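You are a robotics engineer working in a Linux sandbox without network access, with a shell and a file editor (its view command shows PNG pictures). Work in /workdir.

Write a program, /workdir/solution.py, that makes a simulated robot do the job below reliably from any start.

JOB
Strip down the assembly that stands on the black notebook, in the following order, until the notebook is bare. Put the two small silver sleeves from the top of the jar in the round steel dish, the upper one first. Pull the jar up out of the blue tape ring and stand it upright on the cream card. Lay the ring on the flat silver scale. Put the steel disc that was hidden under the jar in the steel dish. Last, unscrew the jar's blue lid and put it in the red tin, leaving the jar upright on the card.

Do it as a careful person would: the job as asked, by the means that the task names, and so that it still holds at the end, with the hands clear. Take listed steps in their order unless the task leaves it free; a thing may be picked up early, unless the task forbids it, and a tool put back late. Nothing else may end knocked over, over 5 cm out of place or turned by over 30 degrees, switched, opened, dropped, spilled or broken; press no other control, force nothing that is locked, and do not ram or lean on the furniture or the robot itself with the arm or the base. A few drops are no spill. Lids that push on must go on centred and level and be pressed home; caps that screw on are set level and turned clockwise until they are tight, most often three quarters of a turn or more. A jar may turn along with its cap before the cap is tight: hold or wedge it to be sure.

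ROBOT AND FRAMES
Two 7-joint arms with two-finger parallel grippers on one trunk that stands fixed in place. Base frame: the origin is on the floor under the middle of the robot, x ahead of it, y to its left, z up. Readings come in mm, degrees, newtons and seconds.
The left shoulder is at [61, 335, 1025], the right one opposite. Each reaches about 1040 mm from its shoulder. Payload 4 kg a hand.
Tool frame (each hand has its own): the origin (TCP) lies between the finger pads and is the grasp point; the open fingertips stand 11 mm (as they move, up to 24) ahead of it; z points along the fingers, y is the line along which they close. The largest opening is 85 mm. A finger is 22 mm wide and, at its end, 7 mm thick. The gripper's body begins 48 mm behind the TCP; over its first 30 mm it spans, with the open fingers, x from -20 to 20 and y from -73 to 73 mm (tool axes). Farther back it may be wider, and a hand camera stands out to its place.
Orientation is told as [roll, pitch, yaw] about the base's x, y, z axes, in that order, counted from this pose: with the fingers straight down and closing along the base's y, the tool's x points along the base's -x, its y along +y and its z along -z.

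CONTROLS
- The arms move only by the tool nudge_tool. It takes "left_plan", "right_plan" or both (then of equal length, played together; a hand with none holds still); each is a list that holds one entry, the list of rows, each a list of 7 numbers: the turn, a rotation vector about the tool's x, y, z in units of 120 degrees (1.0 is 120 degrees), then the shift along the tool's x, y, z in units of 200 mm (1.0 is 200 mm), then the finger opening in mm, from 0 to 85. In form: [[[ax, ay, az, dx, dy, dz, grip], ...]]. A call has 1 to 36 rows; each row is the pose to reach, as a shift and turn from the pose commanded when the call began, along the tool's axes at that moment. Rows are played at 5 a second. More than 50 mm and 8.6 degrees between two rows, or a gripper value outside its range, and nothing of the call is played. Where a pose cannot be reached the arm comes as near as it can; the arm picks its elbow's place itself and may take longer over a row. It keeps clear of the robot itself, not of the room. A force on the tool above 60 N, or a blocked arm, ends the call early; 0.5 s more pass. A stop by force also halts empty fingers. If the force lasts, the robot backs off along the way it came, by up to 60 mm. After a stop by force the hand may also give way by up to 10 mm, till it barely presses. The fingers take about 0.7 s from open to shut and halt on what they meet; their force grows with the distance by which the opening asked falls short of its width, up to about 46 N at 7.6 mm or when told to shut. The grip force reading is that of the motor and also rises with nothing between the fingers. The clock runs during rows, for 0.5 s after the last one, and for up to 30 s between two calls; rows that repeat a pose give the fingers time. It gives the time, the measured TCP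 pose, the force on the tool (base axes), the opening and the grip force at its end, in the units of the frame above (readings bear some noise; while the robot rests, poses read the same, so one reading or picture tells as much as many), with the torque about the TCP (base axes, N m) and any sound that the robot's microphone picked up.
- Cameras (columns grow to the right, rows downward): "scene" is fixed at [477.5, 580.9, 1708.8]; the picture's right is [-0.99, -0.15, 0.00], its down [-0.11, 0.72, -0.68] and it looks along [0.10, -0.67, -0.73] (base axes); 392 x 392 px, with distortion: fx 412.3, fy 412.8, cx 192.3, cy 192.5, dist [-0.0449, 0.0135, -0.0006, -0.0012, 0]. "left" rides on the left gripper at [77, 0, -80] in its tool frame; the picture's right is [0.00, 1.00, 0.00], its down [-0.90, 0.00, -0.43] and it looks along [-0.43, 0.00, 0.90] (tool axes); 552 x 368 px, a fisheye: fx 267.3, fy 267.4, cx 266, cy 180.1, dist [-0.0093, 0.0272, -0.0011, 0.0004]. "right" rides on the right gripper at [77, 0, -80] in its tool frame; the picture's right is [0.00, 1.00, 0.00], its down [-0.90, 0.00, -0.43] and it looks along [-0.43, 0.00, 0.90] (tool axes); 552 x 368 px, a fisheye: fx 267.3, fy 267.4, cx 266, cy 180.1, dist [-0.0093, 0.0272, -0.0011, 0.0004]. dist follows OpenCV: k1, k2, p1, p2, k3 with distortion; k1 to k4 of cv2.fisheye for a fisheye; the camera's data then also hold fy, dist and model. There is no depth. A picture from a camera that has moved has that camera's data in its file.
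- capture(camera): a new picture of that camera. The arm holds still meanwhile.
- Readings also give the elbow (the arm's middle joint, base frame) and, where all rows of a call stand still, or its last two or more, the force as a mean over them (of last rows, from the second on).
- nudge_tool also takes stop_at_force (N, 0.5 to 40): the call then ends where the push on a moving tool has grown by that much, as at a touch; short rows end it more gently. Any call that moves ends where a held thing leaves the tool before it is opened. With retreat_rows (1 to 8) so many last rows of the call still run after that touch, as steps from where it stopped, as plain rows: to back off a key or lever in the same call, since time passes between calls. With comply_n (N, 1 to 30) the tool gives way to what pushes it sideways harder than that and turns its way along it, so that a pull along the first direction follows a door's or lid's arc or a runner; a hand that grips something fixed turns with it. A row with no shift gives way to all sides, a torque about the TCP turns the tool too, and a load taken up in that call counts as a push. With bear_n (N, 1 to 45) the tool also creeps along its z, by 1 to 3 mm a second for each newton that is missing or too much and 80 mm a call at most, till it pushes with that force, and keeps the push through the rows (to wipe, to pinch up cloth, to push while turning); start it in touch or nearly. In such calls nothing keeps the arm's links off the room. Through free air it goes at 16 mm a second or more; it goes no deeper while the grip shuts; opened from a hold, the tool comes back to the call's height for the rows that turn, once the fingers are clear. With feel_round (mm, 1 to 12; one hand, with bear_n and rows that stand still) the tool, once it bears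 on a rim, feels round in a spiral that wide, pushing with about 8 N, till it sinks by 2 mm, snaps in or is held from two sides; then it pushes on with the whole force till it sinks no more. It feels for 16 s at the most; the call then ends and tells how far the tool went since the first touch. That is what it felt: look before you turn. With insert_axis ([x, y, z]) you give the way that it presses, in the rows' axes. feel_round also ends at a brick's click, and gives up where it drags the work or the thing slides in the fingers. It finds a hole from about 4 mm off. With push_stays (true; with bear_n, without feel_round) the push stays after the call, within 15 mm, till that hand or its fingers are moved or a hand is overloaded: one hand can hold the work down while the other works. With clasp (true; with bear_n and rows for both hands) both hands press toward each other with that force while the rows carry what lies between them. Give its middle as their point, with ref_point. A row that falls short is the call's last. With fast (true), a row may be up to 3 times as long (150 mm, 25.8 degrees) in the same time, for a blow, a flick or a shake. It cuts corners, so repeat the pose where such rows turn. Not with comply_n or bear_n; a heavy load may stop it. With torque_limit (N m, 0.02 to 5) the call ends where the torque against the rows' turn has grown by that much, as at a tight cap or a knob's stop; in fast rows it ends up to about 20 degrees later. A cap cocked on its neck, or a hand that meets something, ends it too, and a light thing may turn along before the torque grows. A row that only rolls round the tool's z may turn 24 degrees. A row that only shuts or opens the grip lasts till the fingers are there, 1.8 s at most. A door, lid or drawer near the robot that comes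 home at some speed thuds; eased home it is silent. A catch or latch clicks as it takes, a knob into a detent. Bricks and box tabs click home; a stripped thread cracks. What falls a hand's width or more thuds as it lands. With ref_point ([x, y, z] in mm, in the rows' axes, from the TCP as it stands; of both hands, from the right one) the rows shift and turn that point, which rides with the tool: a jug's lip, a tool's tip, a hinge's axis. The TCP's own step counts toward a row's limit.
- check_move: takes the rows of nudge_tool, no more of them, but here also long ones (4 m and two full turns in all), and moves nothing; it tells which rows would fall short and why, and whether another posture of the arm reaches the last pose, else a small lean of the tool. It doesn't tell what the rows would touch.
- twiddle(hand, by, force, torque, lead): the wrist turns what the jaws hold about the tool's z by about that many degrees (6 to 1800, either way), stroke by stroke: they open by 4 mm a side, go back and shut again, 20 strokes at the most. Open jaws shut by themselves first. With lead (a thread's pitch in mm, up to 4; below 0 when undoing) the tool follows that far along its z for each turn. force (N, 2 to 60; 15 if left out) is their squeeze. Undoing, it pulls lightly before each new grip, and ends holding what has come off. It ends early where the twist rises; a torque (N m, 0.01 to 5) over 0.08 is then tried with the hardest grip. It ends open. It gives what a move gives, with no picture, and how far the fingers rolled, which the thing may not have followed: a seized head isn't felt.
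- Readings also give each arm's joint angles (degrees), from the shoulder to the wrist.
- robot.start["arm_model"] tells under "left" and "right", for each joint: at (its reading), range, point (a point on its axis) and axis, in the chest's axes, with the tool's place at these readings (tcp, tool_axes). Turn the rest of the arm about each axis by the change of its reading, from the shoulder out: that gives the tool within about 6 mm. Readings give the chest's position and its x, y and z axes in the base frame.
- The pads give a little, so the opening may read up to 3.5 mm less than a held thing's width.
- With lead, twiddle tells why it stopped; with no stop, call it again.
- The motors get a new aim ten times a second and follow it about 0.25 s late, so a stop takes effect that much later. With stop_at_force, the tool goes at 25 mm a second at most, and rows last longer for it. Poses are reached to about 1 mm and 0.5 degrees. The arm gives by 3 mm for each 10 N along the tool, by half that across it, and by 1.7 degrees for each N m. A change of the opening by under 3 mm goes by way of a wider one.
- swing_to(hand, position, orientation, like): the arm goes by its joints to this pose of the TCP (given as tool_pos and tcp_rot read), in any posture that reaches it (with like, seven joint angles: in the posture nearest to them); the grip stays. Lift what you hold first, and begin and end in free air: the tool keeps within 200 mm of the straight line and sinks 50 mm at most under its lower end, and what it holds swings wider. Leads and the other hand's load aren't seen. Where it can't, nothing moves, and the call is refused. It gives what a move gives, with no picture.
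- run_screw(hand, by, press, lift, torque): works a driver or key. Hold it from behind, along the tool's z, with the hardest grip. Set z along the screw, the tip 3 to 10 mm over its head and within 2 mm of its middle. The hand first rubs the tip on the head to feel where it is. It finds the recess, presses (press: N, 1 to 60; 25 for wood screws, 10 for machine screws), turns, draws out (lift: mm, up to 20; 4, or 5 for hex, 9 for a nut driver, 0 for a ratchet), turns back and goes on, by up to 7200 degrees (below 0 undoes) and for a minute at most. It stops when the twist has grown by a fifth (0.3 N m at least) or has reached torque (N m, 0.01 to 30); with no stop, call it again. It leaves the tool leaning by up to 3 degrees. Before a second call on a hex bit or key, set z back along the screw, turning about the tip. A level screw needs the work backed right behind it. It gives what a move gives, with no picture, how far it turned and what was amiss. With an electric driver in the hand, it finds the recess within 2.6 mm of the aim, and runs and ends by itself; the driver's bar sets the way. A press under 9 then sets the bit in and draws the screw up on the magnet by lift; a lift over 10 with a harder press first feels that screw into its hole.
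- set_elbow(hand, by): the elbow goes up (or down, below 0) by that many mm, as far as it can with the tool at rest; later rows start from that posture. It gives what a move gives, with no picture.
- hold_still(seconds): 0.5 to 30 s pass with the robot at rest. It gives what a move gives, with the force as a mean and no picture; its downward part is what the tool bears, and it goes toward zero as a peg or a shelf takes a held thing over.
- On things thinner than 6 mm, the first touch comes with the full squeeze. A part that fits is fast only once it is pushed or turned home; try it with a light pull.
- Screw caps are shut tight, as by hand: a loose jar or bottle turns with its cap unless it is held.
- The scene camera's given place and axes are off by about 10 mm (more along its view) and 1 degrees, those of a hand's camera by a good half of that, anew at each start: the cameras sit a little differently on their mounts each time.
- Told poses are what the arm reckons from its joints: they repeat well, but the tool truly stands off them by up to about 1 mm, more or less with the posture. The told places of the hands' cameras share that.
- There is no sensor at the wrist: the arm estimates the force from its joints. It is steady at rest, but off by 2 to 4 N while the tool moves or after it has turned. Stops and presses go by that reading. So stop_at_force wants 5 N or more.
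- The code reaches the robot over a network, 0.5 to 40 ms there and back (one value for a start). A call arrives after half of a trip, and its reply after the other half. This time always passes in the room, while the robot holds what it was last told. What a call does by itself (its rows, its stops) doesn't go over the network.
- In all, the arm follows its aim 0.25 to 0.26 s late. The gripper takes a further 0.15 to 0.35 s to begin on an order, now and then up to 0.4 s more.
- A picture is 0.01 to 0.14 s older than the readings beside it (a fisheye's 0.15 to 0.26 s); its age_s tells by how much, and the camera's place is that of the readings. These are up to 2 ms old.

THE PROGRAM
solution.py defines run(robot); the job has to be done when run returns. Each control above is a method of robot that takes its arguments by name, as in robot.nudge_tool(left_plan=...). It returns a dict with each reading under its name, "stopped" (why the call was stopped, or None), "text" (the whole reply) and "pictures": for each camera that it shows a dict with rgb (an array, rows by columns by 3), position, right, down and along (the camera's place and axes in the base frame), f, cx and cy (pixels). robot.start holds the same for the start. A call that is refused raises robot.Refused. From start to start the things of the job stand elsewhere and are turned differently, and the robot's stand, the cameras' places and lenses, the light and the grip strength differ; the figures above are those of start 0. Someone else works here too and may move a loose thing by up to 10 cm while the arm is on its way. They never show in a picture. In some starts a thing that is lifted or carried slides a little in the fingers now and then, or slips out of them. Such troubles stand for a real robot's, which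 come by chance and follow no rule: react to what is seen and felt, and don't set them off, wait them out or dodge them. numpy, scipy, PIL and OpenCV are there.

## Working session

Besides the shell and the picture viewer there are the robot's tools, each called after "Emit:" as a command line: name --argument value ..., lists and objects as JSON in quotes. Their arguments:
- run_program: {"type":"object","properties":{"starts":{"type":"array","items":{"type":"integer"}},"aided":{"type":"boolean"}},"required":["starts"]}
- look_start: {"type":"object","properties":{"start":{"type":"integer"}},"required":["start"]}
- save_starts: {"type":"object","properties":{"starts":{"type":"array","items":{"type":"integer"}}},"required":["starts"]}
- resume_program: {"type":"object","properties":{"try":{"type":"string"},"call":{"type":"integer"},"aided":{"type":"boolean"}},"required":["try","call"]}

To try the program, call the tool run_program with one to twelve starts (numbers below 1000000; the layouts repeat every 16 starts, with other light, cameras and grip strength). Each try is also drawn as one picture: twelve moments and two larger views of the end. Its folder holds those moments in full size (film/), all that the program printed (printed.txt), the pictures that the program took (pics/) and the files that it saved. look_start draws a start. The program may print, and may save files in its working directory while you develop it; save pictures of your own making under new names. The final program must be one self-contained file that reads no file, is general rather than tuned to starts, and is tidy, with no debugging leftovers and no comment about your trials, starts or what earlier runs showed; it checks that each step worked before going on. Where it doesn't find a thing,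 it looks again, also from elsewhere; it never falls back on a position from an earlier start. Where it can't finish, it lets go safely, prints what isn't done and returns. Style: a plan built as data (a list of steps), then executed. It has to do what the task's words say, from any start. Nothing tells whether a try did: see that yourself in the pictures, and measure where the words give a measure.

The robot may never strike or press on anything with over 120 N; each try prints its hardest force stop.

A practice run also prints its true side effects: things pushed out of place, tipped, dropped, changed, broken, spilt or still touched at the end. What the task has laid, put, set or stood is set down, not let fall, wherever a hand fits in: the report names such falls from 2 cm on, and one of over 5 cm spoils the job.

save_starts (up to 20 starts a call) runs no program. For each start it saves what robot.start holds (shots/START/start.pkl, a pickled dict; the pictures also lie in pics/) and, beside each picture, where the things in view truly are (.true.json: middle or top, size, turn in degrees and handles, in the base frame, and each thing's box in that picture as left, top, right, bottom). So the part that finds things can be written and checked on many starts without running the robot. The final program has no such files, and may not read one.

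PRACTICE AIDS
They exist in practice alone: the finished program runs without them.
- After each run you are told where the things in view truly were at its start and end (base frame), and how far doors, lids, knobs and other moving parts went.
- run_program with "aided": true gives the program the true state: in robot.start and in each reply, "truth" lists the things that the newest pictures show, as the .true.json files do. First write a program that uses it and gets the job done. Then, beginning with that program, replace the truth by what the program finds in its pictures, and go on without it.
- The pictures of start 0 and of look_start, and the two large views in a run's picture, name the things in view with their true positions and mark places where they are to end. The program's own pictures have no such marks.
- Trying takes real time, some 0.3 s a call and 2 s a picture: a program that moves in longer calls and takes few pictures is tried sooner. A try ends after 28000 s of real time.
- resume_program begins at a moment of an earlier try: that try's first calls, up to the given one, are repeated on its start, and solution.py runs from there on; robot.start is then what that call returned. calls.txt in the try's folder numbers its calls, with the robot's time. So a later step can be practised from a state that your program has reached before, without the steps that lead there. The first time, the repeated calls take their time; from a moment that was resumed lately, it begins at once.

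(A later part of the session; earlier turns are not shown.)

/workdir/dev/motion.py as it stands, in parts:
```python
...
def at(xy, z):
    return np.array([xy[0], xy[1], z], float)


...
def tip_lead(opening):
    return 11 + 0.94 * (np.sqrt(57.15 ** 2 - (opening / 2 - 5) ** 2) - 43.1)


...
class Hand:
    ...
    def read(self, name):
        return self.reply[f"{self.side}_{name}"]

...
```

```bash
cd /workdir && cat > dev/logs.py <<'E'
import pickle,glob,sys,numpy as np,cv2
def load(run): return pickle.load(open(f'/workdir/runs/{run}/log.pkl','rb'))
def sheet(items,cols,sc,out='/workdir/m1.png'):
    T=[]
    for name,im in items:
        c=cv2.resize(np.ascontiguousarray(im[:,:,::-1] if im.ndim==3 else np.dstack([im]*3)),None,fx=sc,fy=sc,interpolation=cv2.INTER_AREA if sc<1 else cv2.INTER_LINEAR)
        cv2.putText(c,name,(3,12),0,0.42,(0,255,255),1); T.append(c)
    H=max(t.shape[0] for t in T); W=max(t.shape[1] for t in T)
    T=[cv2.copyMakeBorder(t,0,H-t.shape[0],0,W-t.shape[1],0) for t in T]
    while len(T)%cols: T.append(np.zeros_like(T[0]))
    cv2.imwrite(out,np.vstack([np.hstack(T[i:i+cols]) for i in range(0,len(T),cols)]))
E
python - <<'E'
import sys; sys.path.insert(0,'dev')
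from logs import *
L=load('010_start43')
print([ (i,e['tag']) for i,e in enumerate(L)])
sheet([(f"{i} {e['tag']}",e['pic']['rgb']) for i,e in enumerate(L) if i not in(3,4,7,8,9,13,14,31,32)][:25],5,0.7)
print({k:v for k,v in L[0]['pic'].items() if k!='rgb'})
E
```

```text
[(0, 'home'), (1, 'home'), (2, 'calib'), (3, 'calib'), (4, 'calib'), (5, 'calib'), (6, 'calib'), (7, 'calib'), (8, 'calib'), (9, 'calib'), (10, 'pick sleeve'), (11, 'place sleeve'), (12, 'check sleeve'), (13, 'pick sleeve'), (14, 'place sleeve'), (15, 'check sleeve'), (16, 'pick jar'), (17, 'lifted jar'), (18, 'place jar'), (19, 'check jar'), (20, 'pick ring'), (21, 'place ring'), (22, 'check ring'), (23, 'pick disc'), (24, 'place disc'), (25, 'check disc'), (26, 'hold jar'), (27, 'pick lid'), (28, 'lifted lid'), (29, 'open jar'), (30, 'open jar'), (31, 'place lid'), (32, 'check lid'), (33, 'end'), (34, 'end')]
{'position': array([ 632.7,  300.1, 1256.6]), 'right': array([-0.0013, -1.    ,  0.0049]), 'down': array([-0.9996,  0.0011, -0.0287]), 'along': array([ 0.0287, -0.005 , -0.9996]), 'f': 267.3, 'cx': 266.0, 'cy': 180.1, 'fy': 267.4, 'dist': array([-0.0093,  0.0272, -0.0011,  0.0004]), 'model': 'fisheye', 'age_s': 0.21}
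```

View /workdir/m1.png

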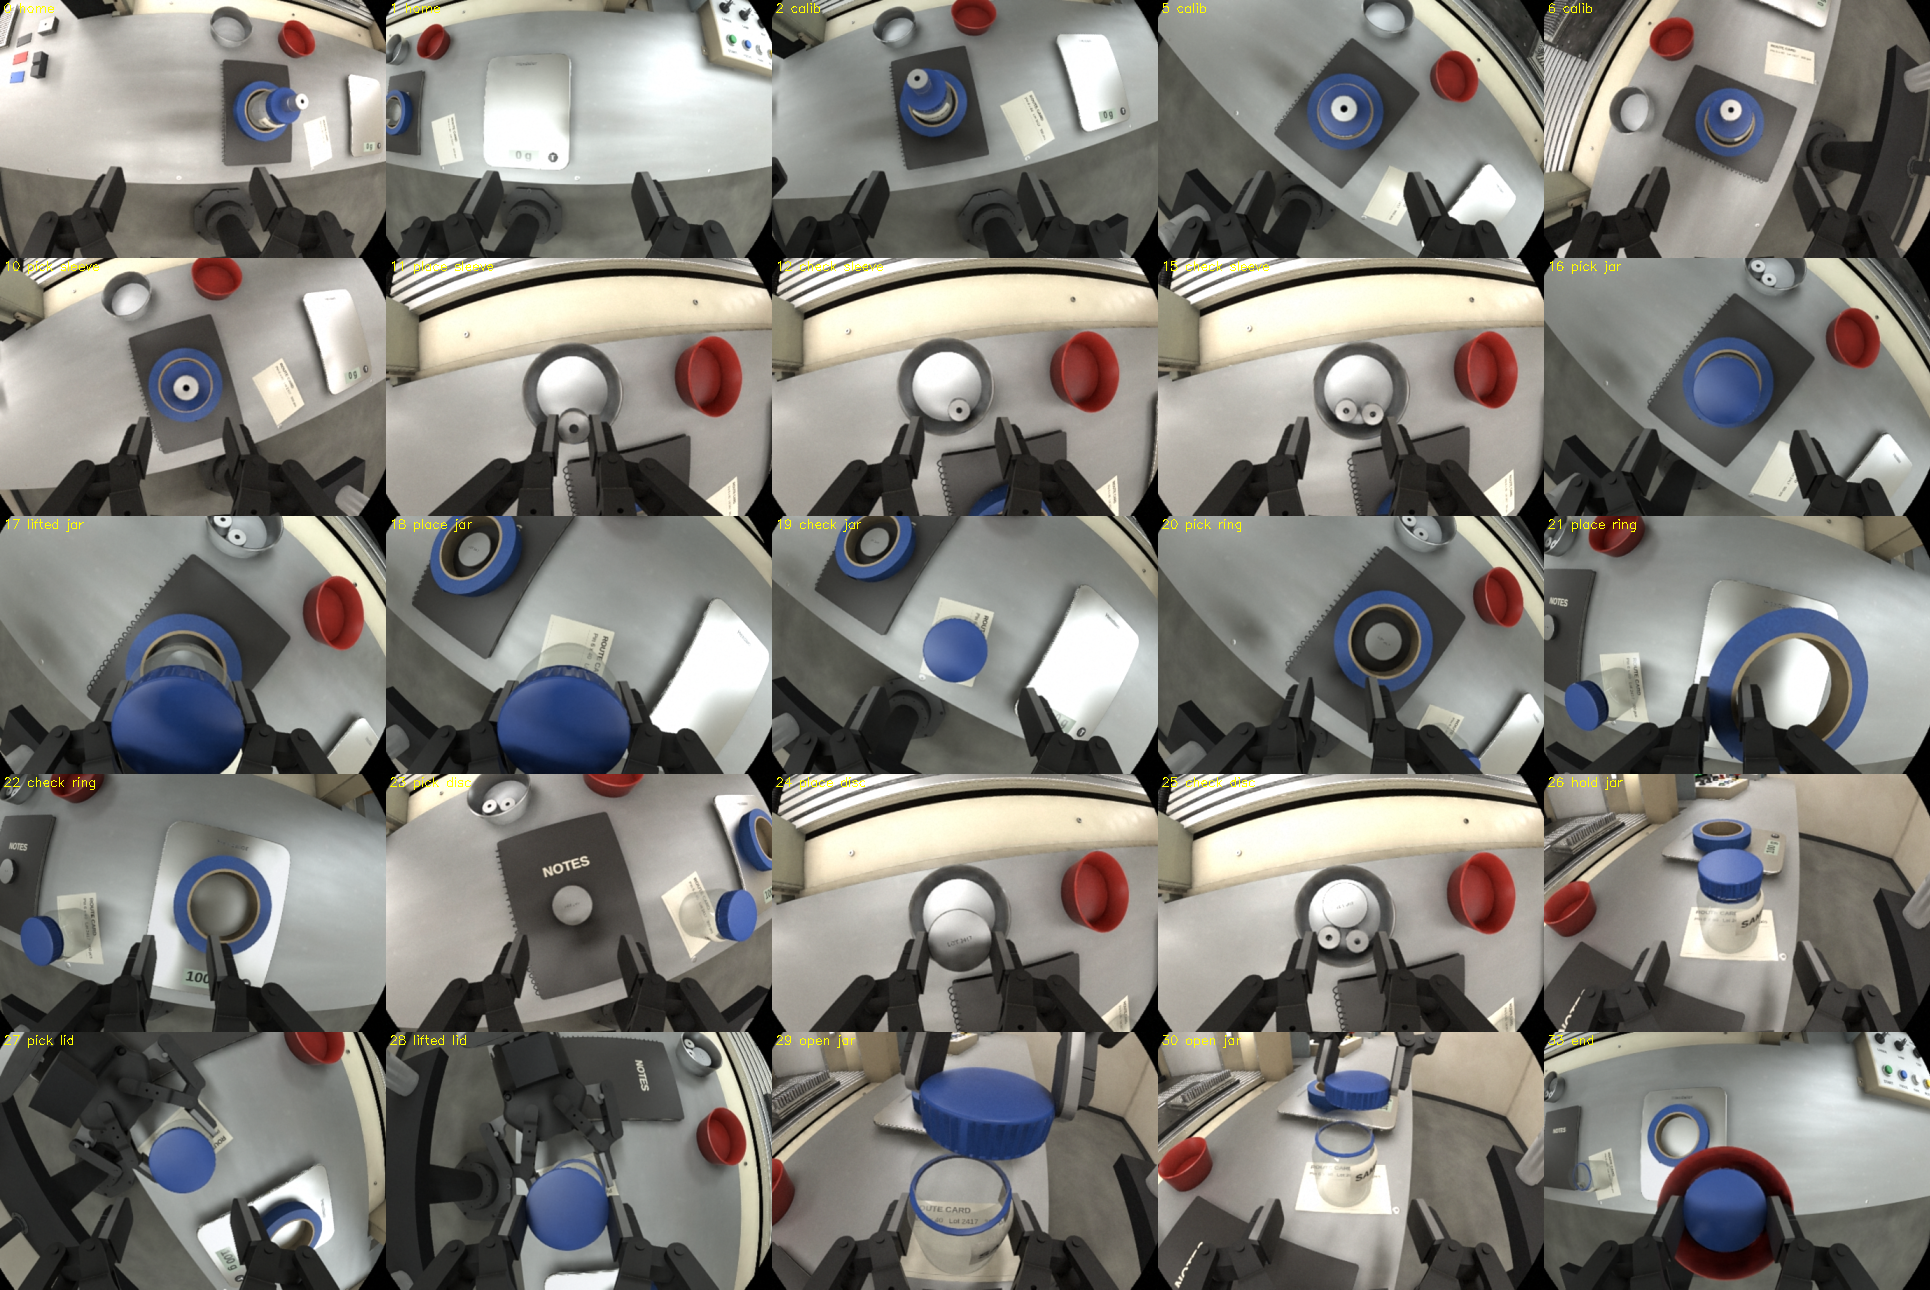

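```bash
cd /workdir && python - <<'E'
import sys; sys.path.insert(0,'dev')
from logs import *
import os
it=[]
for r in sorted(glob.glob('runs/010*'))+['runs/009_start16']:
    L=load(os.path.basename(r)); 
    it+=[(f"{r[-2:]} {i}",L[i]['pic']['rgb']) for i in(0,1,12)]
sheet(it,6,0.58)
E
ls -la --time-style=full-iso runs | tail -9 | cut -c30-
```

```text
6 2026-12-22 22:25:33.162788681 +0000 009_start21
6 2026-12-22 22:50:17.898851304 +0000 010_start33
6 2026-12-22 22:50:49.678852645 +0000 010_start34
6 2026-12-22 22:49:35.586849520 +0000 010_start35
6 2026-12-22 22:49:45.986849958 +0000 010_start37
6 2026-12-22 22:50:38.174852160 +0000 010_start39
6 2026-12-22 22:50:23.286851532 +0000 010_start43
6 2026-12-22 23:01:13.218878945 +0000 010_start44
6 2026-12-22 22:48:46.878847465 +0000 010_start47
```

View /workdir/m1.png

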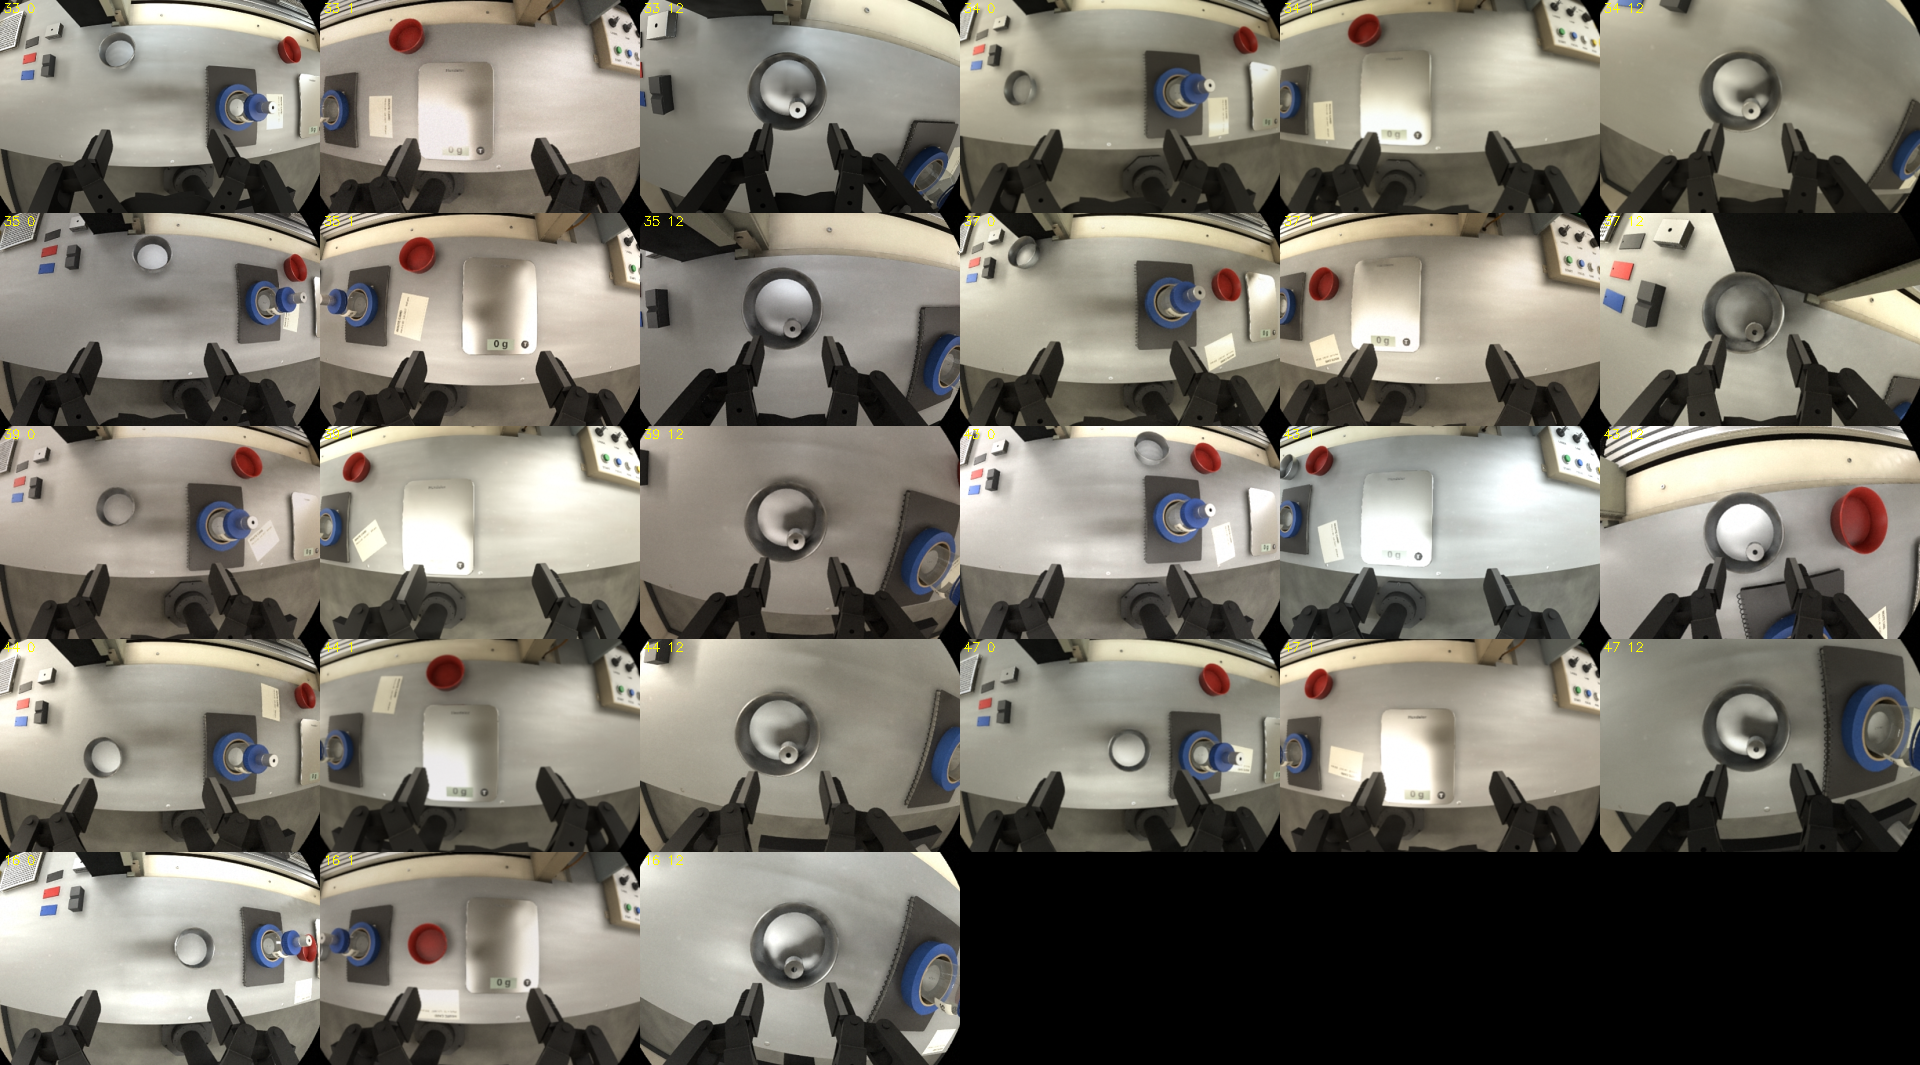

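```bash
cd /workdir && cat > dev/vision.py <<'E'
import numpy as np, cv2
from scipy.spatial.transform import Rotation
from scipy.optimize import least_squares
from motion import *


def spun(points, yaw):
    c, s = np.cos(np.radians(yaw)), np.sin(np.radians(yaw))
    return points @ np.array([[c, s], [-s, c]])


def lifted(points, z):
    return np.concatenate([points, np.full((*points.shape[:-1], 1), float(z))], -1)


class Outline:
    def __init__(self, points, normals, yaws=(0,), polarity=0):
        self.points, self.normals, self.yaws, self.polarity = points, normals, yaws, polarity
        self.size = np.linalg.norm(points, axis=1).max()


def circle(radius, polarity=0):
    a = np.linspace(0, 2 * np.pi, 120, endpoint=False)
    normals = np.column_stack([np.cos(a), np.sin(a)])
    return Outline(normals * radius, normals, polarity=polarity)


def rectangle(length, width, corner, polarity=0):
    points, normals = [], []
    for turn, (a, b) in zip((0, 90, 180, 270), ((length, width), (width, length)) * 2):
        along = np.linspace(corner - b / 2, b / 2 - corner, 30)
        points.append(spun(np.column_stack([np.full(30, a / 2), along]), turn))
        normals.append(spun(np.tile([1.0, 0.0], (30, 1)), turn))
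    return Outline(np.vstack(points), np.vstack(normals), np.arange(0, 180, 2.0), polarity)


def corners(*spans):
    return np.stack(np.meshgrid(*spans), -1).reshape(-1, 3).astype(float)


def finger_hulls(opening):
    w, t = opening / 2, tip_lead(opening)
    pad = corners((-14, 14), (w - 3, w + 10), (t - 10, t + 3))
    back = corners((-16, 16), (w - 3, w + 17), (t - 40,))
    link = np.vstack([corners((-18, 18), (w - 3, w + 36), (t - 36,)), corners((-24, 24), (0, 76), (-60,))])
    return [hull * [1, s, 1] for hull in (np.vstack([pad, back]), link) for s in (1, -1)]


class View:
    def __init__(self, picture, tcp, axes, opening, mount):
        self.lens = picture
        self.told = picture["position"], np.column_stack([picture[k] for k in ("right", "down", "along")])
        self.rgb = picture["rgb"].astype(np.float32)
        self.remount(mount)
        rows, columns = self.rgb.shape[:2]
        self.clear = np.zeros((rows, columns), np.uint8)
        self.clear[3:-3, 3:-3] = 1
        v, u = np.mgrid[:rows, :columns]
        self.clear[np.hypot(u - picture["cx"], v - picture["cy"]) > 0.5 * columns] = 0
        for hull in finger_hulls(opening):
            self.hide(tcp + hull @ axes.T)

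    def remount(self, mount):
        origin, axes = self.told
        self.origin = origin + axes @ mount[:3]
        self.axes = axes @ Rotation.from_rotvec(mount[3:], degrees=True).as_matrix()

    def hide(self, points):
        cv2.fillConvexPoly(self.clear, cv2.convexHull(self.pixels(points).round().astype(np.int32)), 0)

    def pixels(self, points):
        q = (points - self.origin) @ self.axes
        lens, side = self.lens, np.hypot(q[..., 0], q[..., 1]) + 1e-9
        angle = np.minimum(np.arctan2(side, q[..., 2]), 1.6)
        bent = angle * np.polyval([*lens["dist"][::-1], 1.0], angle ** 2) / side
        return np.stack([lens["f"] * bent * q[..., 0] + lens["cx"], lens["fy"] * bent * q[..., 1] + lens["cy"]], -1).astype(np.float32)

    def sample(self, points):
        uv = self.pixels(points)
        return (cv2.remap(self.rgb, uv, None, cv2.INTER_CUBIC, borderMode=cv2.BORDER_REPLICATE),
                cv2.remap(self.clear, uv, None, cv2.INTER_NEAREST) > 0)

    def grain(self, point):
        return np.linalg.norm(point - self.origin) / self.lens["f"]

    def search(self, outline, near, span, yaws=None, count=4):
        """The best places for the outline on the level of near, within span of it."""
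        res = 1.15 * self.grain(at(self.origin, near[2]) * 0.5 + near * 0.5)
        half = int(outline.size / res) + 2
        nx, ny = (int(s / res) + half for s in np.broadcast_to(span, 2))
        grid = np.stack(np.mgrid[-nx:nx + 1, -ny:ny + 1], -1) * res + near[:2]
        image, seen = self.sample(lifted(grid, near[2]))
        image = cv2.GaussianBlur(image, (0, 0), 0.8)
        gx, gy = (cv2.Sobel(image, cv2.CV_32F, *d, scale=1 / 8) for d in ((0, 1), (1, 0)))
        if outline.polarity:
            a, b = gx.mean(2), gy.mean(2)
            scale = seen / np.sqrt(a * a + b * b + FAINT ** 2)
        else:
            a, b = (gx * gx - gy * gy).mean(2), (2 * gx * gy).mean(2)
            scale = seen / ((gx * gx + gy * gy).mean(2) + FAINT ** 2)
        fields = [(f).astype(np.float32) for f in (a * scale, b * scale, seen)]
        best = np.full(seen.shape, -1.0, np.float32)
        turn = np.zeros(seen.shape)
        for yaw in outline.yaws if yaws is None else yaws:
            i, j = (spun(outline.points, yaw) / res + half).round().astype(int).T
            u, v = spun(outline.normals, yaw).T
            weights = (u * outline.polarity, v * outline.polarity) if outline.polarity else (u * u - v * v, 2 * u * v)
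            sums = []
            for field, weight in zip(fields, (*weights, 1.0)):
                kernel = np.zeros((2 * half + 1,) * 2, np.float32)
                np.add.at(kernel, (i, j), weight / len(i))
                sums.append(cv2.filter2D(field, -1, kernel, borderType=cv2.BORDER_CONSTANT))
            score = (sums[0] + sums[1]) / np.maximum(sums[2], LEAST_SEEN)
            turn[score > best] = yaw
            best = np.maximum(best, score)
        best[:half], best[-half:], best[:, :half], best[:, -half:] = -1, -1, -1, -1
        found = []
        for _ in range(count):
            i, j = np.unravel_index(best.argmax(), best.shape)
            if best[i, j] < 0.2:
                break
            found.append((at(grid[i, j], near[2]), turn[i, j], float(best[i, j])))
            best[np.linalg.norm(grid - grid[i, j], axis=-1) < max(0.3 * outline.size, 5)] = -1
        return found

    def refine(self, outline, centre, yaw):
        res, swell = self.grain(centre), 0.0
        for reach in (3.5, 2.5, 2.0):
            points, normals = spun(outline.points + swell * outline.normals, yaw), spun(outline.normals, yaw)
            steps = np.arange(-reach - 1, reach + 1.01, 0.25) * res
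            image, seen = self.sample(lifted(centre[:2] + points[:, None] + normals[:, None] * steps[:, None], centre[2]))
            image = cv2.blur(image, (3, 1))
            slope = (image[:, 8:] - image[:, :-8]) / 2
            strength = slope.mean(2) * outline.polarity if outline.polarity else np.sqrt((slope ** 2).mean(2))
            peak = strength.argmax(1)
            top = strength.max(1)
            offset = steps[4:-4][peak]
            weight = seen.all(1) * (peak > 0) * (peak < strength.shape[1] - 1) * np.clip(top / FAINT - 0.5, 0, 1)
            lever = points[:, 0] * normals[:, 1] - points[:, 1] * normals[:, 0]
            model = np.column_stack([normals, np.radians(lever), np.ones(len(points))])
            change = np.zeros(4)
            for width in (2.0, 1.0, 0.6, 0.4, 0.4):
                w = weight / (1 + ((offset - model @ change) / (width * res)) ** 2)
                prior = np.diag([0.05, 0.05, 0.01, STIFF])
                change = np.linalg.solve(model.T @ (model * w[:, None]) + prior, model.T @ (w * offset) - prior @ [0, 0, 0, swell])
            centre, yaw, swell = centre + [*change[:2], 0], yaw + change[2], swell + change[3]
        fits = weight * (np.abs(offset - model @ change) < 0.8 * res)
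        return centre, yaw, swell, fits.sum() / max(seen.all(1).sum(), LEAST_SEEN * len(points))

FAINT=2.5; LEAST_SEEN=0.6; STIFF=1.0
E
cat > dev/t1.py <<'E'
import sys,os,time; sys.path.insert(0,'/workdir/dev')
from logs import *; from vision import *
L=load('010_start43'); it=[]
for i in(0,10,11,12,20,21,24,27):
    e=L[i]; v=View(e['pic'],e['tcp'],e['axes'],e['width'],np.zeros(6)); im=e['pic']['rgb'].copy(); im[v.clear==0]=im[v.clear==0]//2+[100,0,0]; it.append((str(i),im))
sheet(it,4,0.8)
E
python dev/t1.py
```

```text
(no output)
```

View /workdir/m1.png

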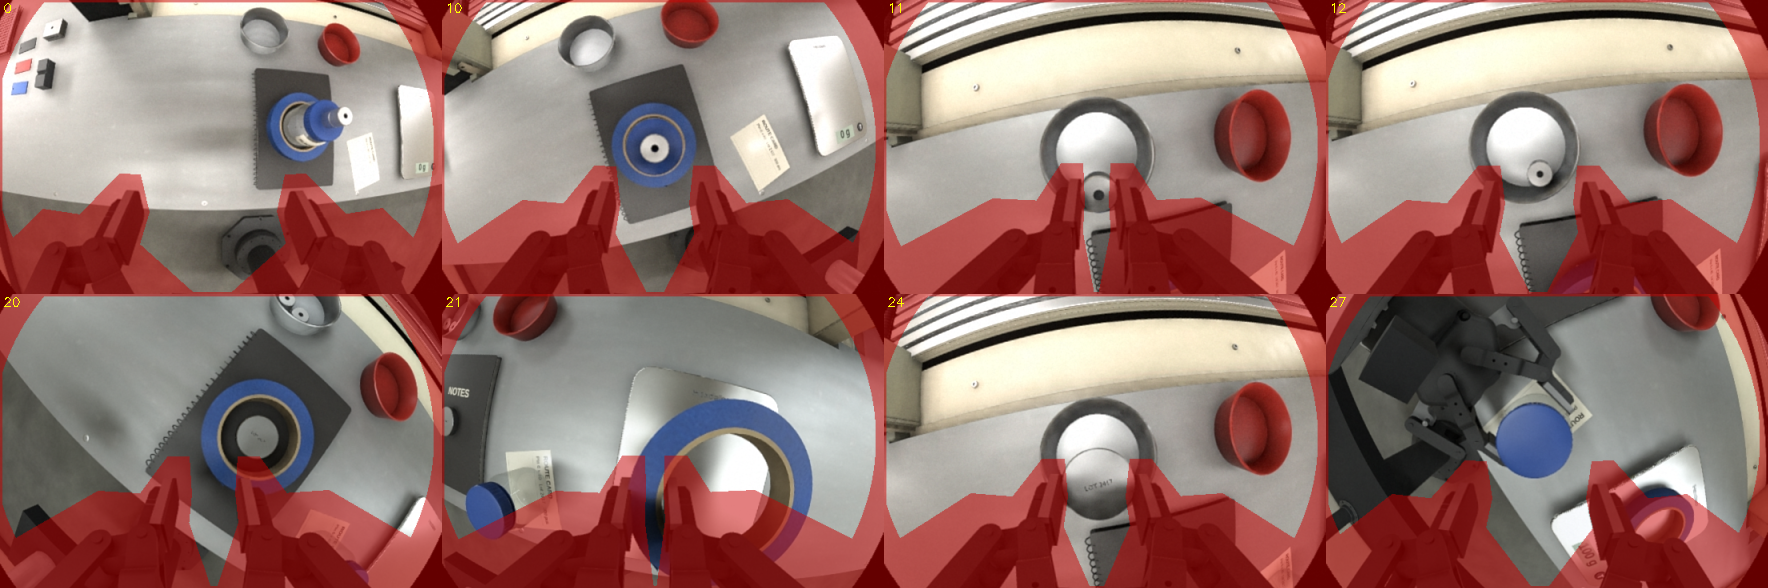

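```bash
cd /workdir && python - <<'E'
s=open('dev/vision.py').read()
a=s.index('def finger_hulls'); b=s.index('class View')
s=s[:a]+'''def finger_hulls(opening):
    w, t = opening / 2, tip_lead(opening)
    pad = np.vstack([corners((-13, 13), (w - 2, w + 9), (t + 2,)), corners((-13, 13), (w - 2, w + 17), (t - 40,))])
    link = np.vstack([corners((-14, 14), (w - 2, w + 17), (t - 38,)), corners((-8, 8), (w + 34,), (t - 46,)),
                      corners((-20, 20), (5, 50), (-55,)), corners((-8, 8), (76,), (-62,))])
    return [hull * [1, s, 1] for hull in (pad, link) for s in (1, -1)]


'''+s[b:]
s=s.replace("> 0.5 * columns","> 0.52 * columns")
open('dev/vision.py','w').write(s)
E
cat > dev/t2.py <<'E'
import sys,os,time; sys.path.insert(0,'/workdir/dev')
from logs import *; from vision import *
SH={'masking tape':(circle(56),12.5),'reject tin':(circle(44.5),17.5),'steel dish':(circle(44.5),17.5),'jar lid':(circle(27),7.5),'steel disc':(circle(22),6),'aluminium spacer':(circle(11),10),
 'route card':(rectangle(105,74,3,-1),0.3),'parts scale':(rectangle(170,220,18),9)}
ZT={'masking tape':938,'reject tin':935,'steel dish':935,'jar lid':1016}
rows=[]
for r in sys.argv[1:]:
    L=load(r)
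    for i,e in enumerate(L):
        v=View(e['pic'],e['tcp'],e['axes'],e['width'],np.zeros(6))
        for t in e['truth']:
            if t['name'] not in SH or 'box' not in t: continue
            o,dz=SH[t['name']]; c=np.array(t['centre'],float); c[2]=t['foot_top_z'][1]
            f=v.search(o,c,10,yaws=[t['yaw']] if len(o.yaws)>1 else None,count=1)
            if not f: rows.append((r,i,e['tag'],e['side'],t['name'],c,None)); continue
            p,y,sw,fit=v.refine(o,f[0][0],f[0][1])
            rows.append((r,i,e['tag'],e['side'],t['name'],c,dict(p=p,yaw=y,swell=sw,fit=fit,score=f[0][2],ray=(p-v.origin)@v.axes,told=v.told)))
pickle.dump(rows,open('/tmp/rows.pkl','wb'))
E
time python dev/t2.py 009_start16 $(cd runs; ls -d 010*) && python - <<'E'
import pickle,numpy as np,collections
R=pickle.load(open('/tmp/rows.pkl','rb'))
G=collections.defaultdict(list)
for r in R: G[r[4],r[2]].append(r)
for k,g in sorted(G.items()):
    if k[1] not in('home','calib') and not any(w in k[1] for w in {'masking tape':['ring','pick sleeve','pick jar'],'reject tin':['lid'],'steel dish':['e sleeve','k sleeve','e disc','k disc'],'jar lid':['lid','k jar','hold'],'steel disc':['disc','pick ring'],'aluminium spacer':['sleeve','k disc'],'route card':['jar'],'parts scale':['ring']}[k[0]]): continue
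    ok=[r[6] for r in g if r[6]]
    if not ok: print(k,'none'); continue
    q=lambda n:np.percentile([o[n] for o in ok],[0,20,50,100]).round(2).tolist()
    print(k,len(ok),'/',len(g),'score',q('score')[:3],'fit',q('fit')[:3],'swell',q('swell')[1:3])
E
```

```text
real	0m1.880s
user	0m1.494s
sys	0m0.498s
```

```bash
cd /workdir && python - <<'E'
import sys; sys.path.insert(0,'dev')
from logs import *
L=load('010_start43')
for t in L[12]['truth']: print(t)
E
```

```text
{'name': 'aluminium spacer', 'centre': [826.0, 193.0, 914.0], 'size': [22.0, 22.0, 20.0], 'yaw': -84.0, 'tilt': 0, 'foot_top_z': [904.0, 924.0]}
{'name': 'steel dish', 'centre': [850.0, 203.0, 918.0], 'size': [90.0, 88.0, 35.0], 'yaw': -113.0, 'tilt': 0, 'foot_top_z': [900.0, 935.0]}
{'name': 'aluminium spacer', 'centre': [672.0, 150.0, 1026.0], 'size': [22.0, 22.0, 20.0], 'yaw': -90.0, 'tilt': 0, 'foot_top_z': [1016.0, 1036.0]}
{'name': 'sample jar', 'centre': [672.0, 150.0, 969.0], 'size': [64.0, 64.0, 88.0], 'yaw': -90.0, 'tilt': 0, 'foot_top_z': [925.0, 1013.0]}
{'name': 'route card', 'centre': [608.0, -16.0, 900.0], 'size': [105.0, 74.0, 0.0], 'yaw': -165.0, 'tilt': 0, 'foot_top_z': [900.0, 900.0]}
{'name': 'masking tape', 'centre': [672.0, 150.0, 925.0], 'size': [112.0, 112.0, 25.0], 'yaw': -90.0, 'tilt': 0, 'foot_top_z': [913.0, 938.0]}
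{'name': 'parts scale pan', 'top': [690.0, -210.0, 918.0], 'size': [146.0, 140.0], 'yaw': -90.0}
{'name': 'steel disc', 'centre': [672.0, 150.0, 919.0], 'size': [44.0, 44.0, 12.0], 'yaw': -90.0, 'tilt': 0, 'foot_top_z': [913.0, 925.0]}
{'name': 'reject tin', 'centre': [842.0, 42.0, 918.0], 'size': [90.0, 88.0, 35.0], 'yaw': 12.0, 'tilt': 0, 'foot_top_z': [900.0, 935.0]}
{'name': 'jar lid', 'centre': [672.0, 150.0, 1009.0], 'size': [54.0, 54.0, 15.0], 'yaw': -90.0, 'tilt': 0, 'foot_top_z': [1001.0, 1016.0]}
{'name': 'notebook', 'centre': [672.0, 150.0, 906.0], 'size': [155.0, 210.0, 13.0], 'yaw': -90.0, 'tilt': 0, 'foot_top_z': [900.0, 913.0]}
{'name': 'parts scale tare button', 'centre': [586.0, -265.0, 919.0], 'handles': [[586.0, -265.0, 921.0]], 'moves': 'slides', 'axis': [0.0, 0.0, -1.0], 'now': -0.0, 'shut_open': [0.0, 2.0]}
{'name': 'parts scale', 'centre': [672.0, -210.0, 909.0], 'size': [170.0, 220.0, 18.0], 'yaw': -90.0, 'tilt': 0, 'foot_top_z': [900.0, 918.0]}
{'name': 'marked pin', 'centre': [1061.0, -108.0, 935.0], 'size': [6.0, 6.0, 40.0], 'yaw': -36.0, 'tilt': 0, 'foot_top_z': [915.0, 955.0]}
{'name': 'marked pin', 'centre': [1069.0, -108.0, 935.0], 'size': [6.0, 6.0, 40.0], 'yaw': 7.0, 'tilt': 0, 'foot_top_z': [915.0, 955.0]}
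{'name': 'marked pin', 'centre': [1061.0, -117.0, 935.0], 'size': [6.0, 6.0, 40.0], 'yaw': -25.0, 'tilt': 0, 'foot_top_z': [915.0, 955.0]}
```

```bash
cd /workdir && python - <<'E'
s=open('dev/t2.py').read()
s=s.replace("if t['name'] not in SH or 'box' not in t: continue","if t['name'] not in SH: continue\n            if t['name']=='steel disc' and i<20 or t['name']=='aluminium spacer' and t['centre'][2]==1026 and i<13: continue")
s=s.replace("            f=v.search","            if not v.sample(c[None,None])[1][0,0] and np.linalg.norm(c-e['tcp'])>60: continue\n            f=v.search")
open('dev/t2.py','w').write(s)
open('dev/t3.py','w').write('''import pickle,numpy as np,collections
R=pickle.load(open('/tmp/rows.pkl','rb'))
G=collections.defaultdict(list)
for r in R: G[r[4],r[2]].append(r)
for k,g in sorted(G.items()):
    if k[1] not in('home','calib') and not any(w in k[1] for w in {'masking tape':['ring','pick sleeve','pick jar'],'reject tin':['e lid','ck lid'],'steel dish':['e sleeve','k sleeve','e disc','k disc'],'jar lid':['lid','k jar','hold'],'steel disc':['disc','pick ring'],'aluminium spacer':['sleeve','k disc'],'route card':['jar'],'parts scale':['ring']}[k[0]]): continue
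    ok=[r[6] for r in g if r[6]]
    if not ok: print(k,'none'); continue
    q=lambda n:np.percentile([o[n] for o in ok],[0,20,50,100]).round(2).tolist()
    print(k[0][-6:],k[1],len(ok),'/',len(g),'score',*q('score')[:3],'fit',*q('fit')[:3],'swell',*q('swell')[1:3])
''')
E
time python dev/t2.py 009_start16 $(cd runs; ls -d 010*) && python dev/t3.py
```

```text
spacer calib 72 / 72 score 0.69 0.93 0.98 fit 0.84 1.0 1.0 swell -0.51 -0.18
spacer check disc 18 / 18 score 0.54 0.68 0.79 fit 0.65 0.72 0.84 swell -0.86 -0.5
spacer check sleeve 27 / 27 score 0.6 0.68 0.75 fit 0.47 0.66 0.84 swell -0.93 -0.59
spacer home 10 / 10 score 0.53 0.65 0.84 fit 0.64 0.93 0.97 swell -0.96 -0.72
spacer pick disc 10 / 10 score 0.46 0.54 0.86 fit 0.78 0.81 0.96 swell -0.79 -0.54
spacer pick sleeve 27 / 27 score 0.4 0.73 0.93 fit 0.55 0.87 0.95 swell -0.98 -0.42
spacer place sleeve 24 / 24 score 0.32 0.51 0.65 fit 0.44 0.54 0.7 swell -0.72 -0.03
ar lid calib 72 / 72 score 0.51 0.6 0.69 fit 0.19 0.47 0.58 swell -0.2 0.33
ar lid check jar 9 / 9 score 0.71 0.89 0.94 fit 0.98 0.99 0.99 swell -0.24 0.18
ar lid check lid 8 / 8 score 0.5 0.67 0.88 fit 0.48 0.89 0.95 swell 0.08 0.25
ar lid hold jar 9 / 9 score 0.24 0.34 0.5 fit 0.26 0.51 0.64 swell -1.23 -0.7
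ar lid home 11 / 11 score 0.53 0.6 0.67 fit 0.66 0.73 0.78 swell -0.61 -0.34
ar lid lifted lid 8 / 8 score 0.54 0.64 0.77 fit 0.51 0.73 0.81 swell -0.01 0.08
ar lid pick jar 9 / 9 score 0.51 0.61 0.73 fit 0.57 0.62 0.69 swell 0.14 0.4
ar lid pick lid 9 / 9 score 0.73 0.84 0.87 fit 0.79 0.85 0.92 swell 0.14 0.71
ar lid place lid 8 / 8 score 0.56 0.7 0.83 fit 0.49 0.7 0.87 swell -0.23 0.02
g tape calib 72 / 72 score 0.48 0.73 0.86 fit 0.76 0.82 0.99 swell -0.49 0.26
g tape check ring 9 / 9 score 0.53 0.81 0.92 fit 0.94 0.96 0.97 swell -0.28 0.44
g tape home 17 / 17 score 0.44 0.57 0.7 fit 0.54 0.77 0.82 swell -0.64 -0.09
g tape pick jar 9 / 9 score 0.52 0.7 0.86 fit 0.8 0.83 0.98 swell -0.02 0.77
g tape pick ring 9 / 9 score 0.51 0.66 0.86 fit 0.92 0.97 0.99 swell 0.15 1.03
g tape pick sleeve 18 / 18 score 0.49 0.76 0.84 fit 0.55 0.94 0.98 swell -1.32 -0.61
g tape place ring 9 / 9 score 0.41 0.51 0.71 fit 0.33 0.42 0.78 swell -0.32 0.44
 scale calib 37 / 37 score 0.5 0.62 0.73 fit 0.45 0.73 0.79 swell -3.3 -1.31
 scale check ring 9 / 9 score 0.67 0.69 0.72 fit 0.66 0.67 0.74 swell -1.26 -0.51
 scale home 16 / 16 score 0.53 0.7 0.74 fit 0.34 0.71 0.79 swell -2.34 -0.99
 scale pick ring 8 / 8 score 0.23 0.35 0.38 fit 0.2 0.3 0.38 swell -0.02 0.15
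 scale place ring 7 / 7 score 0.58 0.61 0.63 fit 0.63 0.64 0.68 swell -1.18 -0.29
ct tin calib 57 / 57 score 0.59 0.9 0.94 fit 0.41 0.82 0.87 swell -0.67 0.06
ct tin check lid 8 / 8 score 0.66 0.73 0.9 fit 0.45 0.51 0.89 swell 0.21 0.42
ct tin home 18 / 18 score 0.61 0.87 0.93 fit 0.58 0.84 0.89 swell -0.7 -0.18
ct tin pick lid 6 / 6 score 0.72 0.92 0.92 fit 0.73 0.84 0.86 swell 0.15 1.2
ct tin place lid 8 / 8 score 0.6 0.61 0.67 fit 0.69 0.72 0.74 swell 0.28 1.0
e card calib 60 / 60 score 0.73 0.97 0.98 fit 0.74 1.0 1.0 swell -0.3 0.37
e card check jar 9 / 9 score 0.44 0.49 0.65 fit 0.57 0.67 0.79 swell -0.03 0.44
e card hold jar 9 / 9 score 0.58 0.66 0.79 fit 0.7 0.73 0.81 swell -1.36 -0.39
e card home 18 / 18 score 0.47 0.67 0.97 fit 0.62 0.94 1.0 swell -0.29 0.43
e card lifted jar 1 / 1 score 0.98 0.98 0.98 fit 1.0 1.0 1.0 swell 0.52 0.52
e card open jar 15 / 16 score 0.31 0.47 0.59 fit 0.25 0.43 0.69 swell -0.75 -0.01
e card pick jar 5 / 5 score 0.71 0.74 0.89 fit 0.67 0.7 0.88 swell 0.36 0.49
e card place jar 9 / 9 score 0.44 0.48 0.52 fit 0.48 0.57 0.6 swell -0.04 0.5
l disc check disc 9 / 9 score 0.49 0.59 0.67 fit 0.36 0.4 0.72 swell -0.7 -0.17
l disc pick disc 9 / 9 score 0.53 0.81 0.93 fit 0.92 0.95 0.98 swell -0.96 -0.61
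l disc pick ring 9 / 9 score 0.97 0.98 0.99 fit 1.0 1.0 1.0 swell -0.27 -0.07
l disc place disc 9 / 9 score 0.43 0.5 0.64 fit 0.3 0.51 0.76 swell -0.93 -0.12
l dish calib 50 / 51 score 0.41 0.74 0.79 fit 0.35 0.66 0.75 swell -1.35 -0.66
l dish check disc 9 / 9 score 0.43 0.55 0.8 fit 0.25 0.41 0.65 swell -0.56 -0.18
l dish check sleeve 18 / 18 score 0.38 0.57 0.83 fit 0.22 0.37 0.61 swell -0.78 -0.37
l dish home 10 / 10 score 0.72 0.78 0.82 fit 0.68 0.7 0.74 swell -1.56 -1.12
l dish pick disc 5 / 5 score 0.53 0.68 0.79 fit 0.53 0.61 0.68 swell -1.32 -0.13
l dish pick sleeve 15 / 17 score 0.61 0.73 0.82 fit 0.6 0.69 0.78 swell -2.36 -1.5
l dish place disc 9 / 9 score 0.49 0.54 0.64 fit 0.3 0.44 0.54 swell -0.71 -0.18
l dish place sleeve 18 / 18 score 0.4 0.56 0.73 fit 0.28 0.43 0.58 swell -0.89 -0.46
real	0m15.786s
user	0m15.758s
sys	0m0.244s
```

```bash
cd /workdir && cat > dev/t4.py <<'E'
import sys,os,time,collections; sys.path.insert(0,'/workdir/dev')
from logs import *; from vision import *
R=pickle.load(open('/tmp/rows.pkl','rb'))
def meet(told,mount,ray,z):
    o=told[0]+told[1]@mount[:3]; d=told[1]@Rotation.from_rotvec(mount[3:],degrees=True).apply(ray)
    return (o+d*(z-o[2])/d[2])[:2]
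def calib(obs,truth=False):
    def res(m):
        out=[m[:3]/4,m[3:]/0.6]; G=collections.defaultdict(list)
        for r in obs: G[r[4],tuple(r[5])].append((meet(r[6]['told'],m,r[6]['ray'],r[5][2]),1/(0.3+np.linalg.norm(r[6]['ray'])**2/abs(r[6]['told'][0][2]-r[5][2])/600)))
        for k,g in G.items():
            P=np.array([a for a,b in g]); w=np.array([b for a,b in g])[:,None]
            c=np.array(k[1][:2]) if truth else (P*w**2).sum(0)/(w**2).sum()
            out.append(((P-c)*w).ravel())
        return np.concatenate(out)
    s=least_squares(res,np.zeros(6),loss='soft_l1'); return s.x,np.sqrt(np.mean(s.fun[6:]**2))
def good(r,names): return r[6] and r[4] in names and r[6]['score']>0.6 and r[6]['fit']>0.7 and (r[4]!='aluminium spacer' or r[5][2]==1056)
E_=collections.defaultdict(list); M={}
for run in sorted({r[0] for r in R}):
    for side in('left','right'):
        rows=[r for r in R if r[0]==run and r[3]==side and r[6]]
        names=('masking tape','aluminium spacer','reject tin','route card')
        m,rms=calib([r for r in rows if r[2] in('home','calib') and good(r,names)])
        mt,rt=calib([r for r in rows if good(r,names)],True); M[run,side]=m
        print(run[-2:],side[0],m.round(1),round(rms,2),'| true',mt.round(1),round(rt,2))
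        for r in rows: E_[r[4],r[2]].append(np.linalg.norm(meet(r[6]['told'],m,r[6]['ray'],r[5][2])-r[5][:2]))
pickle.dump(M,open('/tmp/mounts.pkl','wb'))
for k,g in sorted(E_.items()):
    if k[1] in('home','calib') or any(w in k[1] for w in {'masking tape':['ring','pick jar'],'reject tin':['e lid','ck lid'],'steel dish':['e sleeve','ck sleeve','e disc','eck disc'],'jar lid':['lid','k jar','hold'],'steel disc':['disc','pick ring'],'aluminium spacer':['sleeve','k disc'],'route card':['e jar','ck jar'],'parts scale':['e ring']}[k[0]]):
        print(k[0][-6:],k[1],np.percentile(g,[50,85,100]).round(1),end='; ')
E
python dev/t4.py
```

```text
16 l [ 0.8 -1.8  0.5 -0.1  0.4  0.2] 0.96 | true [-0.3 -2.   2.3  0.1  0.5  0.3] 1.38
16 r [ 0.7  0.5 -0.4  0.2  0.2 -0.6] 0.73 | true [ 0.7 -0.8  0.   0.1  0.2 -0.4] 1.08
33 l [ -4.4   0.7 -13.8  -0.3  -0.2   0.5] 0.99 | true [ -4.6   1.4 -14.5  -0.2  -0.1   0.4] 1.28
33 r [-1.7 -0.9  8.8 -0.5  0.7  0.3] 1.1 | true [-1.4 -1.2  9.1 -0.4  0.7  0.2] 1.38
34 l [ 2.2  3.7 -5.   0.2 -0.4  0.4] 1.23 | true [ 2.7  2.8 -6.9  0.1  0.   0.4] 1.67
34 r [ 2.3  4.1 -0.4  1.   0.5  0.5] 0.8 | true [ 1.   4.2 -0.2  0.9  0.6  0.5] 1.28
35 l [ 0.7  1.6 -4.2 -0.9  0.1  0.7] 0.93 | true [ 0.5  1.5 -3.4 -0.8  0.1 -0.3] 1.33
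35 r [-6.1 -2.   1.3  0.1  0.2 -0.6] 1.77 | true [-5.2 -1.8  4.9  0.  -0.2 -0.3] 1.96
37 l [-2.6  5.3 -2.7  0.2  0.4  0.1] 0.7 | true [-1.9  4.4 -1.6  0.3  0.4  0.2] 1.09
37 r [ 3.1  5.7  6.   0.2  0.1 -0.3] 0.83 | true [ 2.5  3.8  5.3  0.1  0.  -0.2] 1.12
39 l [-5.2 -3.2 -9.9 -0.2  0.2  1.3] 0.91 | true [-2.8 -3.8 -6.8 -0.2 -0.4  0.4] 1.56
39 r [-4.  -0.6  1.4 -0.1  0.1 -0.2] 0.95 | true [-3.8 -3.6  1.4 -0.3  0.1  0.1] 1.3
43 l [-1.5 -2.2 -6.6  0.2  0.5  1. ] 1.16 | true [-1.2 -3.8 -3.  -0.1  0.4 -0.2] 1.38
43 r [ 3.4 -2.4  1.1  0.2 -0.1 -1. ] 1.31 | true [ 4.1 -4.7  3.3 -0.1 -0.5 -0.2] 1.91
44 l [ 2.2 -2.5 -1.9  0.3  0.4  0.6] 0.58 | true [ 3.8 -4.  -0.7 -0.1  0.1  0.7] 0.99
44 r [-7.1  3.5  0.2 -0.7  0.4 -0.6] 0.6 | true [-7.6  4.   2.5 -0.6  0.4 -0.2] 1.22
47 l [-3.7  0.1  0.4 -0.9 -0.2  0.9] 0.81 | true [-3.2  1.   3.2 -0.6 -0.3  0.2] 1.45
47 r [-4.5  1.8 -3.7 -0.5  1.1 -0.2] 1.73 | true [-4.2 -0.5 -2.3 -0.7  0.9  0.2] 1.68
spacer calib [1.4 2.2 4.2]; spacer check disc [1.9 2.4 2.9]; spacer check sleeve [1.6 2.3 2.6]; spacer home [1.8 3.1 4.6]; spacer pick disc [ 3.5  6.  21.5]; spacer pick sleeve [ 1.8  3.5 17.6]; spacer place sleeve [2.  2.8 6.5]; ar lid calib [ 2.4  7.8 11.2]; ar lid check jar [1.6 2.6 3. ]; ar lid check lid [1.7 2.9 2.9]; ar lid hold jar [3.5 4.4 4.6]; ar lid home [1.6 3.2 3.6]; ar lid lifted lid [2.1 2.5 3.5]; ar lid pick jar [1.6 2.1 5. ]; ar lid pick lid [1.6 1.9 2.8]; ar lid place lid [1.9 2.7 3. ]; g tape calib [1.4 2.4 5.7]; g tape check ring [1.7 2.3 2.8]; g tape home [ 1.4  3.1 26.7]; g tape pick jar [1.6 2.1 4.3]; g tape pick ring [1.4 2.5 3.2]; g tape place ring [2.2 3.1 6.7];  scale calib [ 5.6  9.9 18. ];  scale home [ 3.7  9.6 21.8];  scale place ring [2.5 3.5 3.9]; ct tin calib [ 3.2  5.5 10.6]; ct tin check lid [2.1 2.8 3.7]; ct tin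 home [2.4 4.6 6.5]; ct tin pick lid [2.3 4.9 8.1]; ct tin place lid [1.6 2.1 2.6]; e card calib [2.8 4.6 8.4]; e card check jar [2.  2.8 2.9]; e card home [2.7 3.9 7. ]; e card pick jar [3.6 4.4 5.2]; e card place jar [1.5 3.8 4.8]; l disc check disc [1.8 4.2 4.7]; l disc pick disc [2.  3.1 3.4]; l disc pick ring [1.4 2.5 3.1]; l disc place disc [1.6 2.2 3.1]; l dish calib [ 4.   6.6 23.6]; l dish check disc [2.5 3.  5. ]; l dish check sleeve [1.8 3.7 6. ]; l dish home [3.  4.6 5.1]; l dish pick sleeve [4.7 6.9 9.3]; l dish place disc [2.3 3.3 3.4]; l dish place sleeve [2.  4.4 5.7]; 
```

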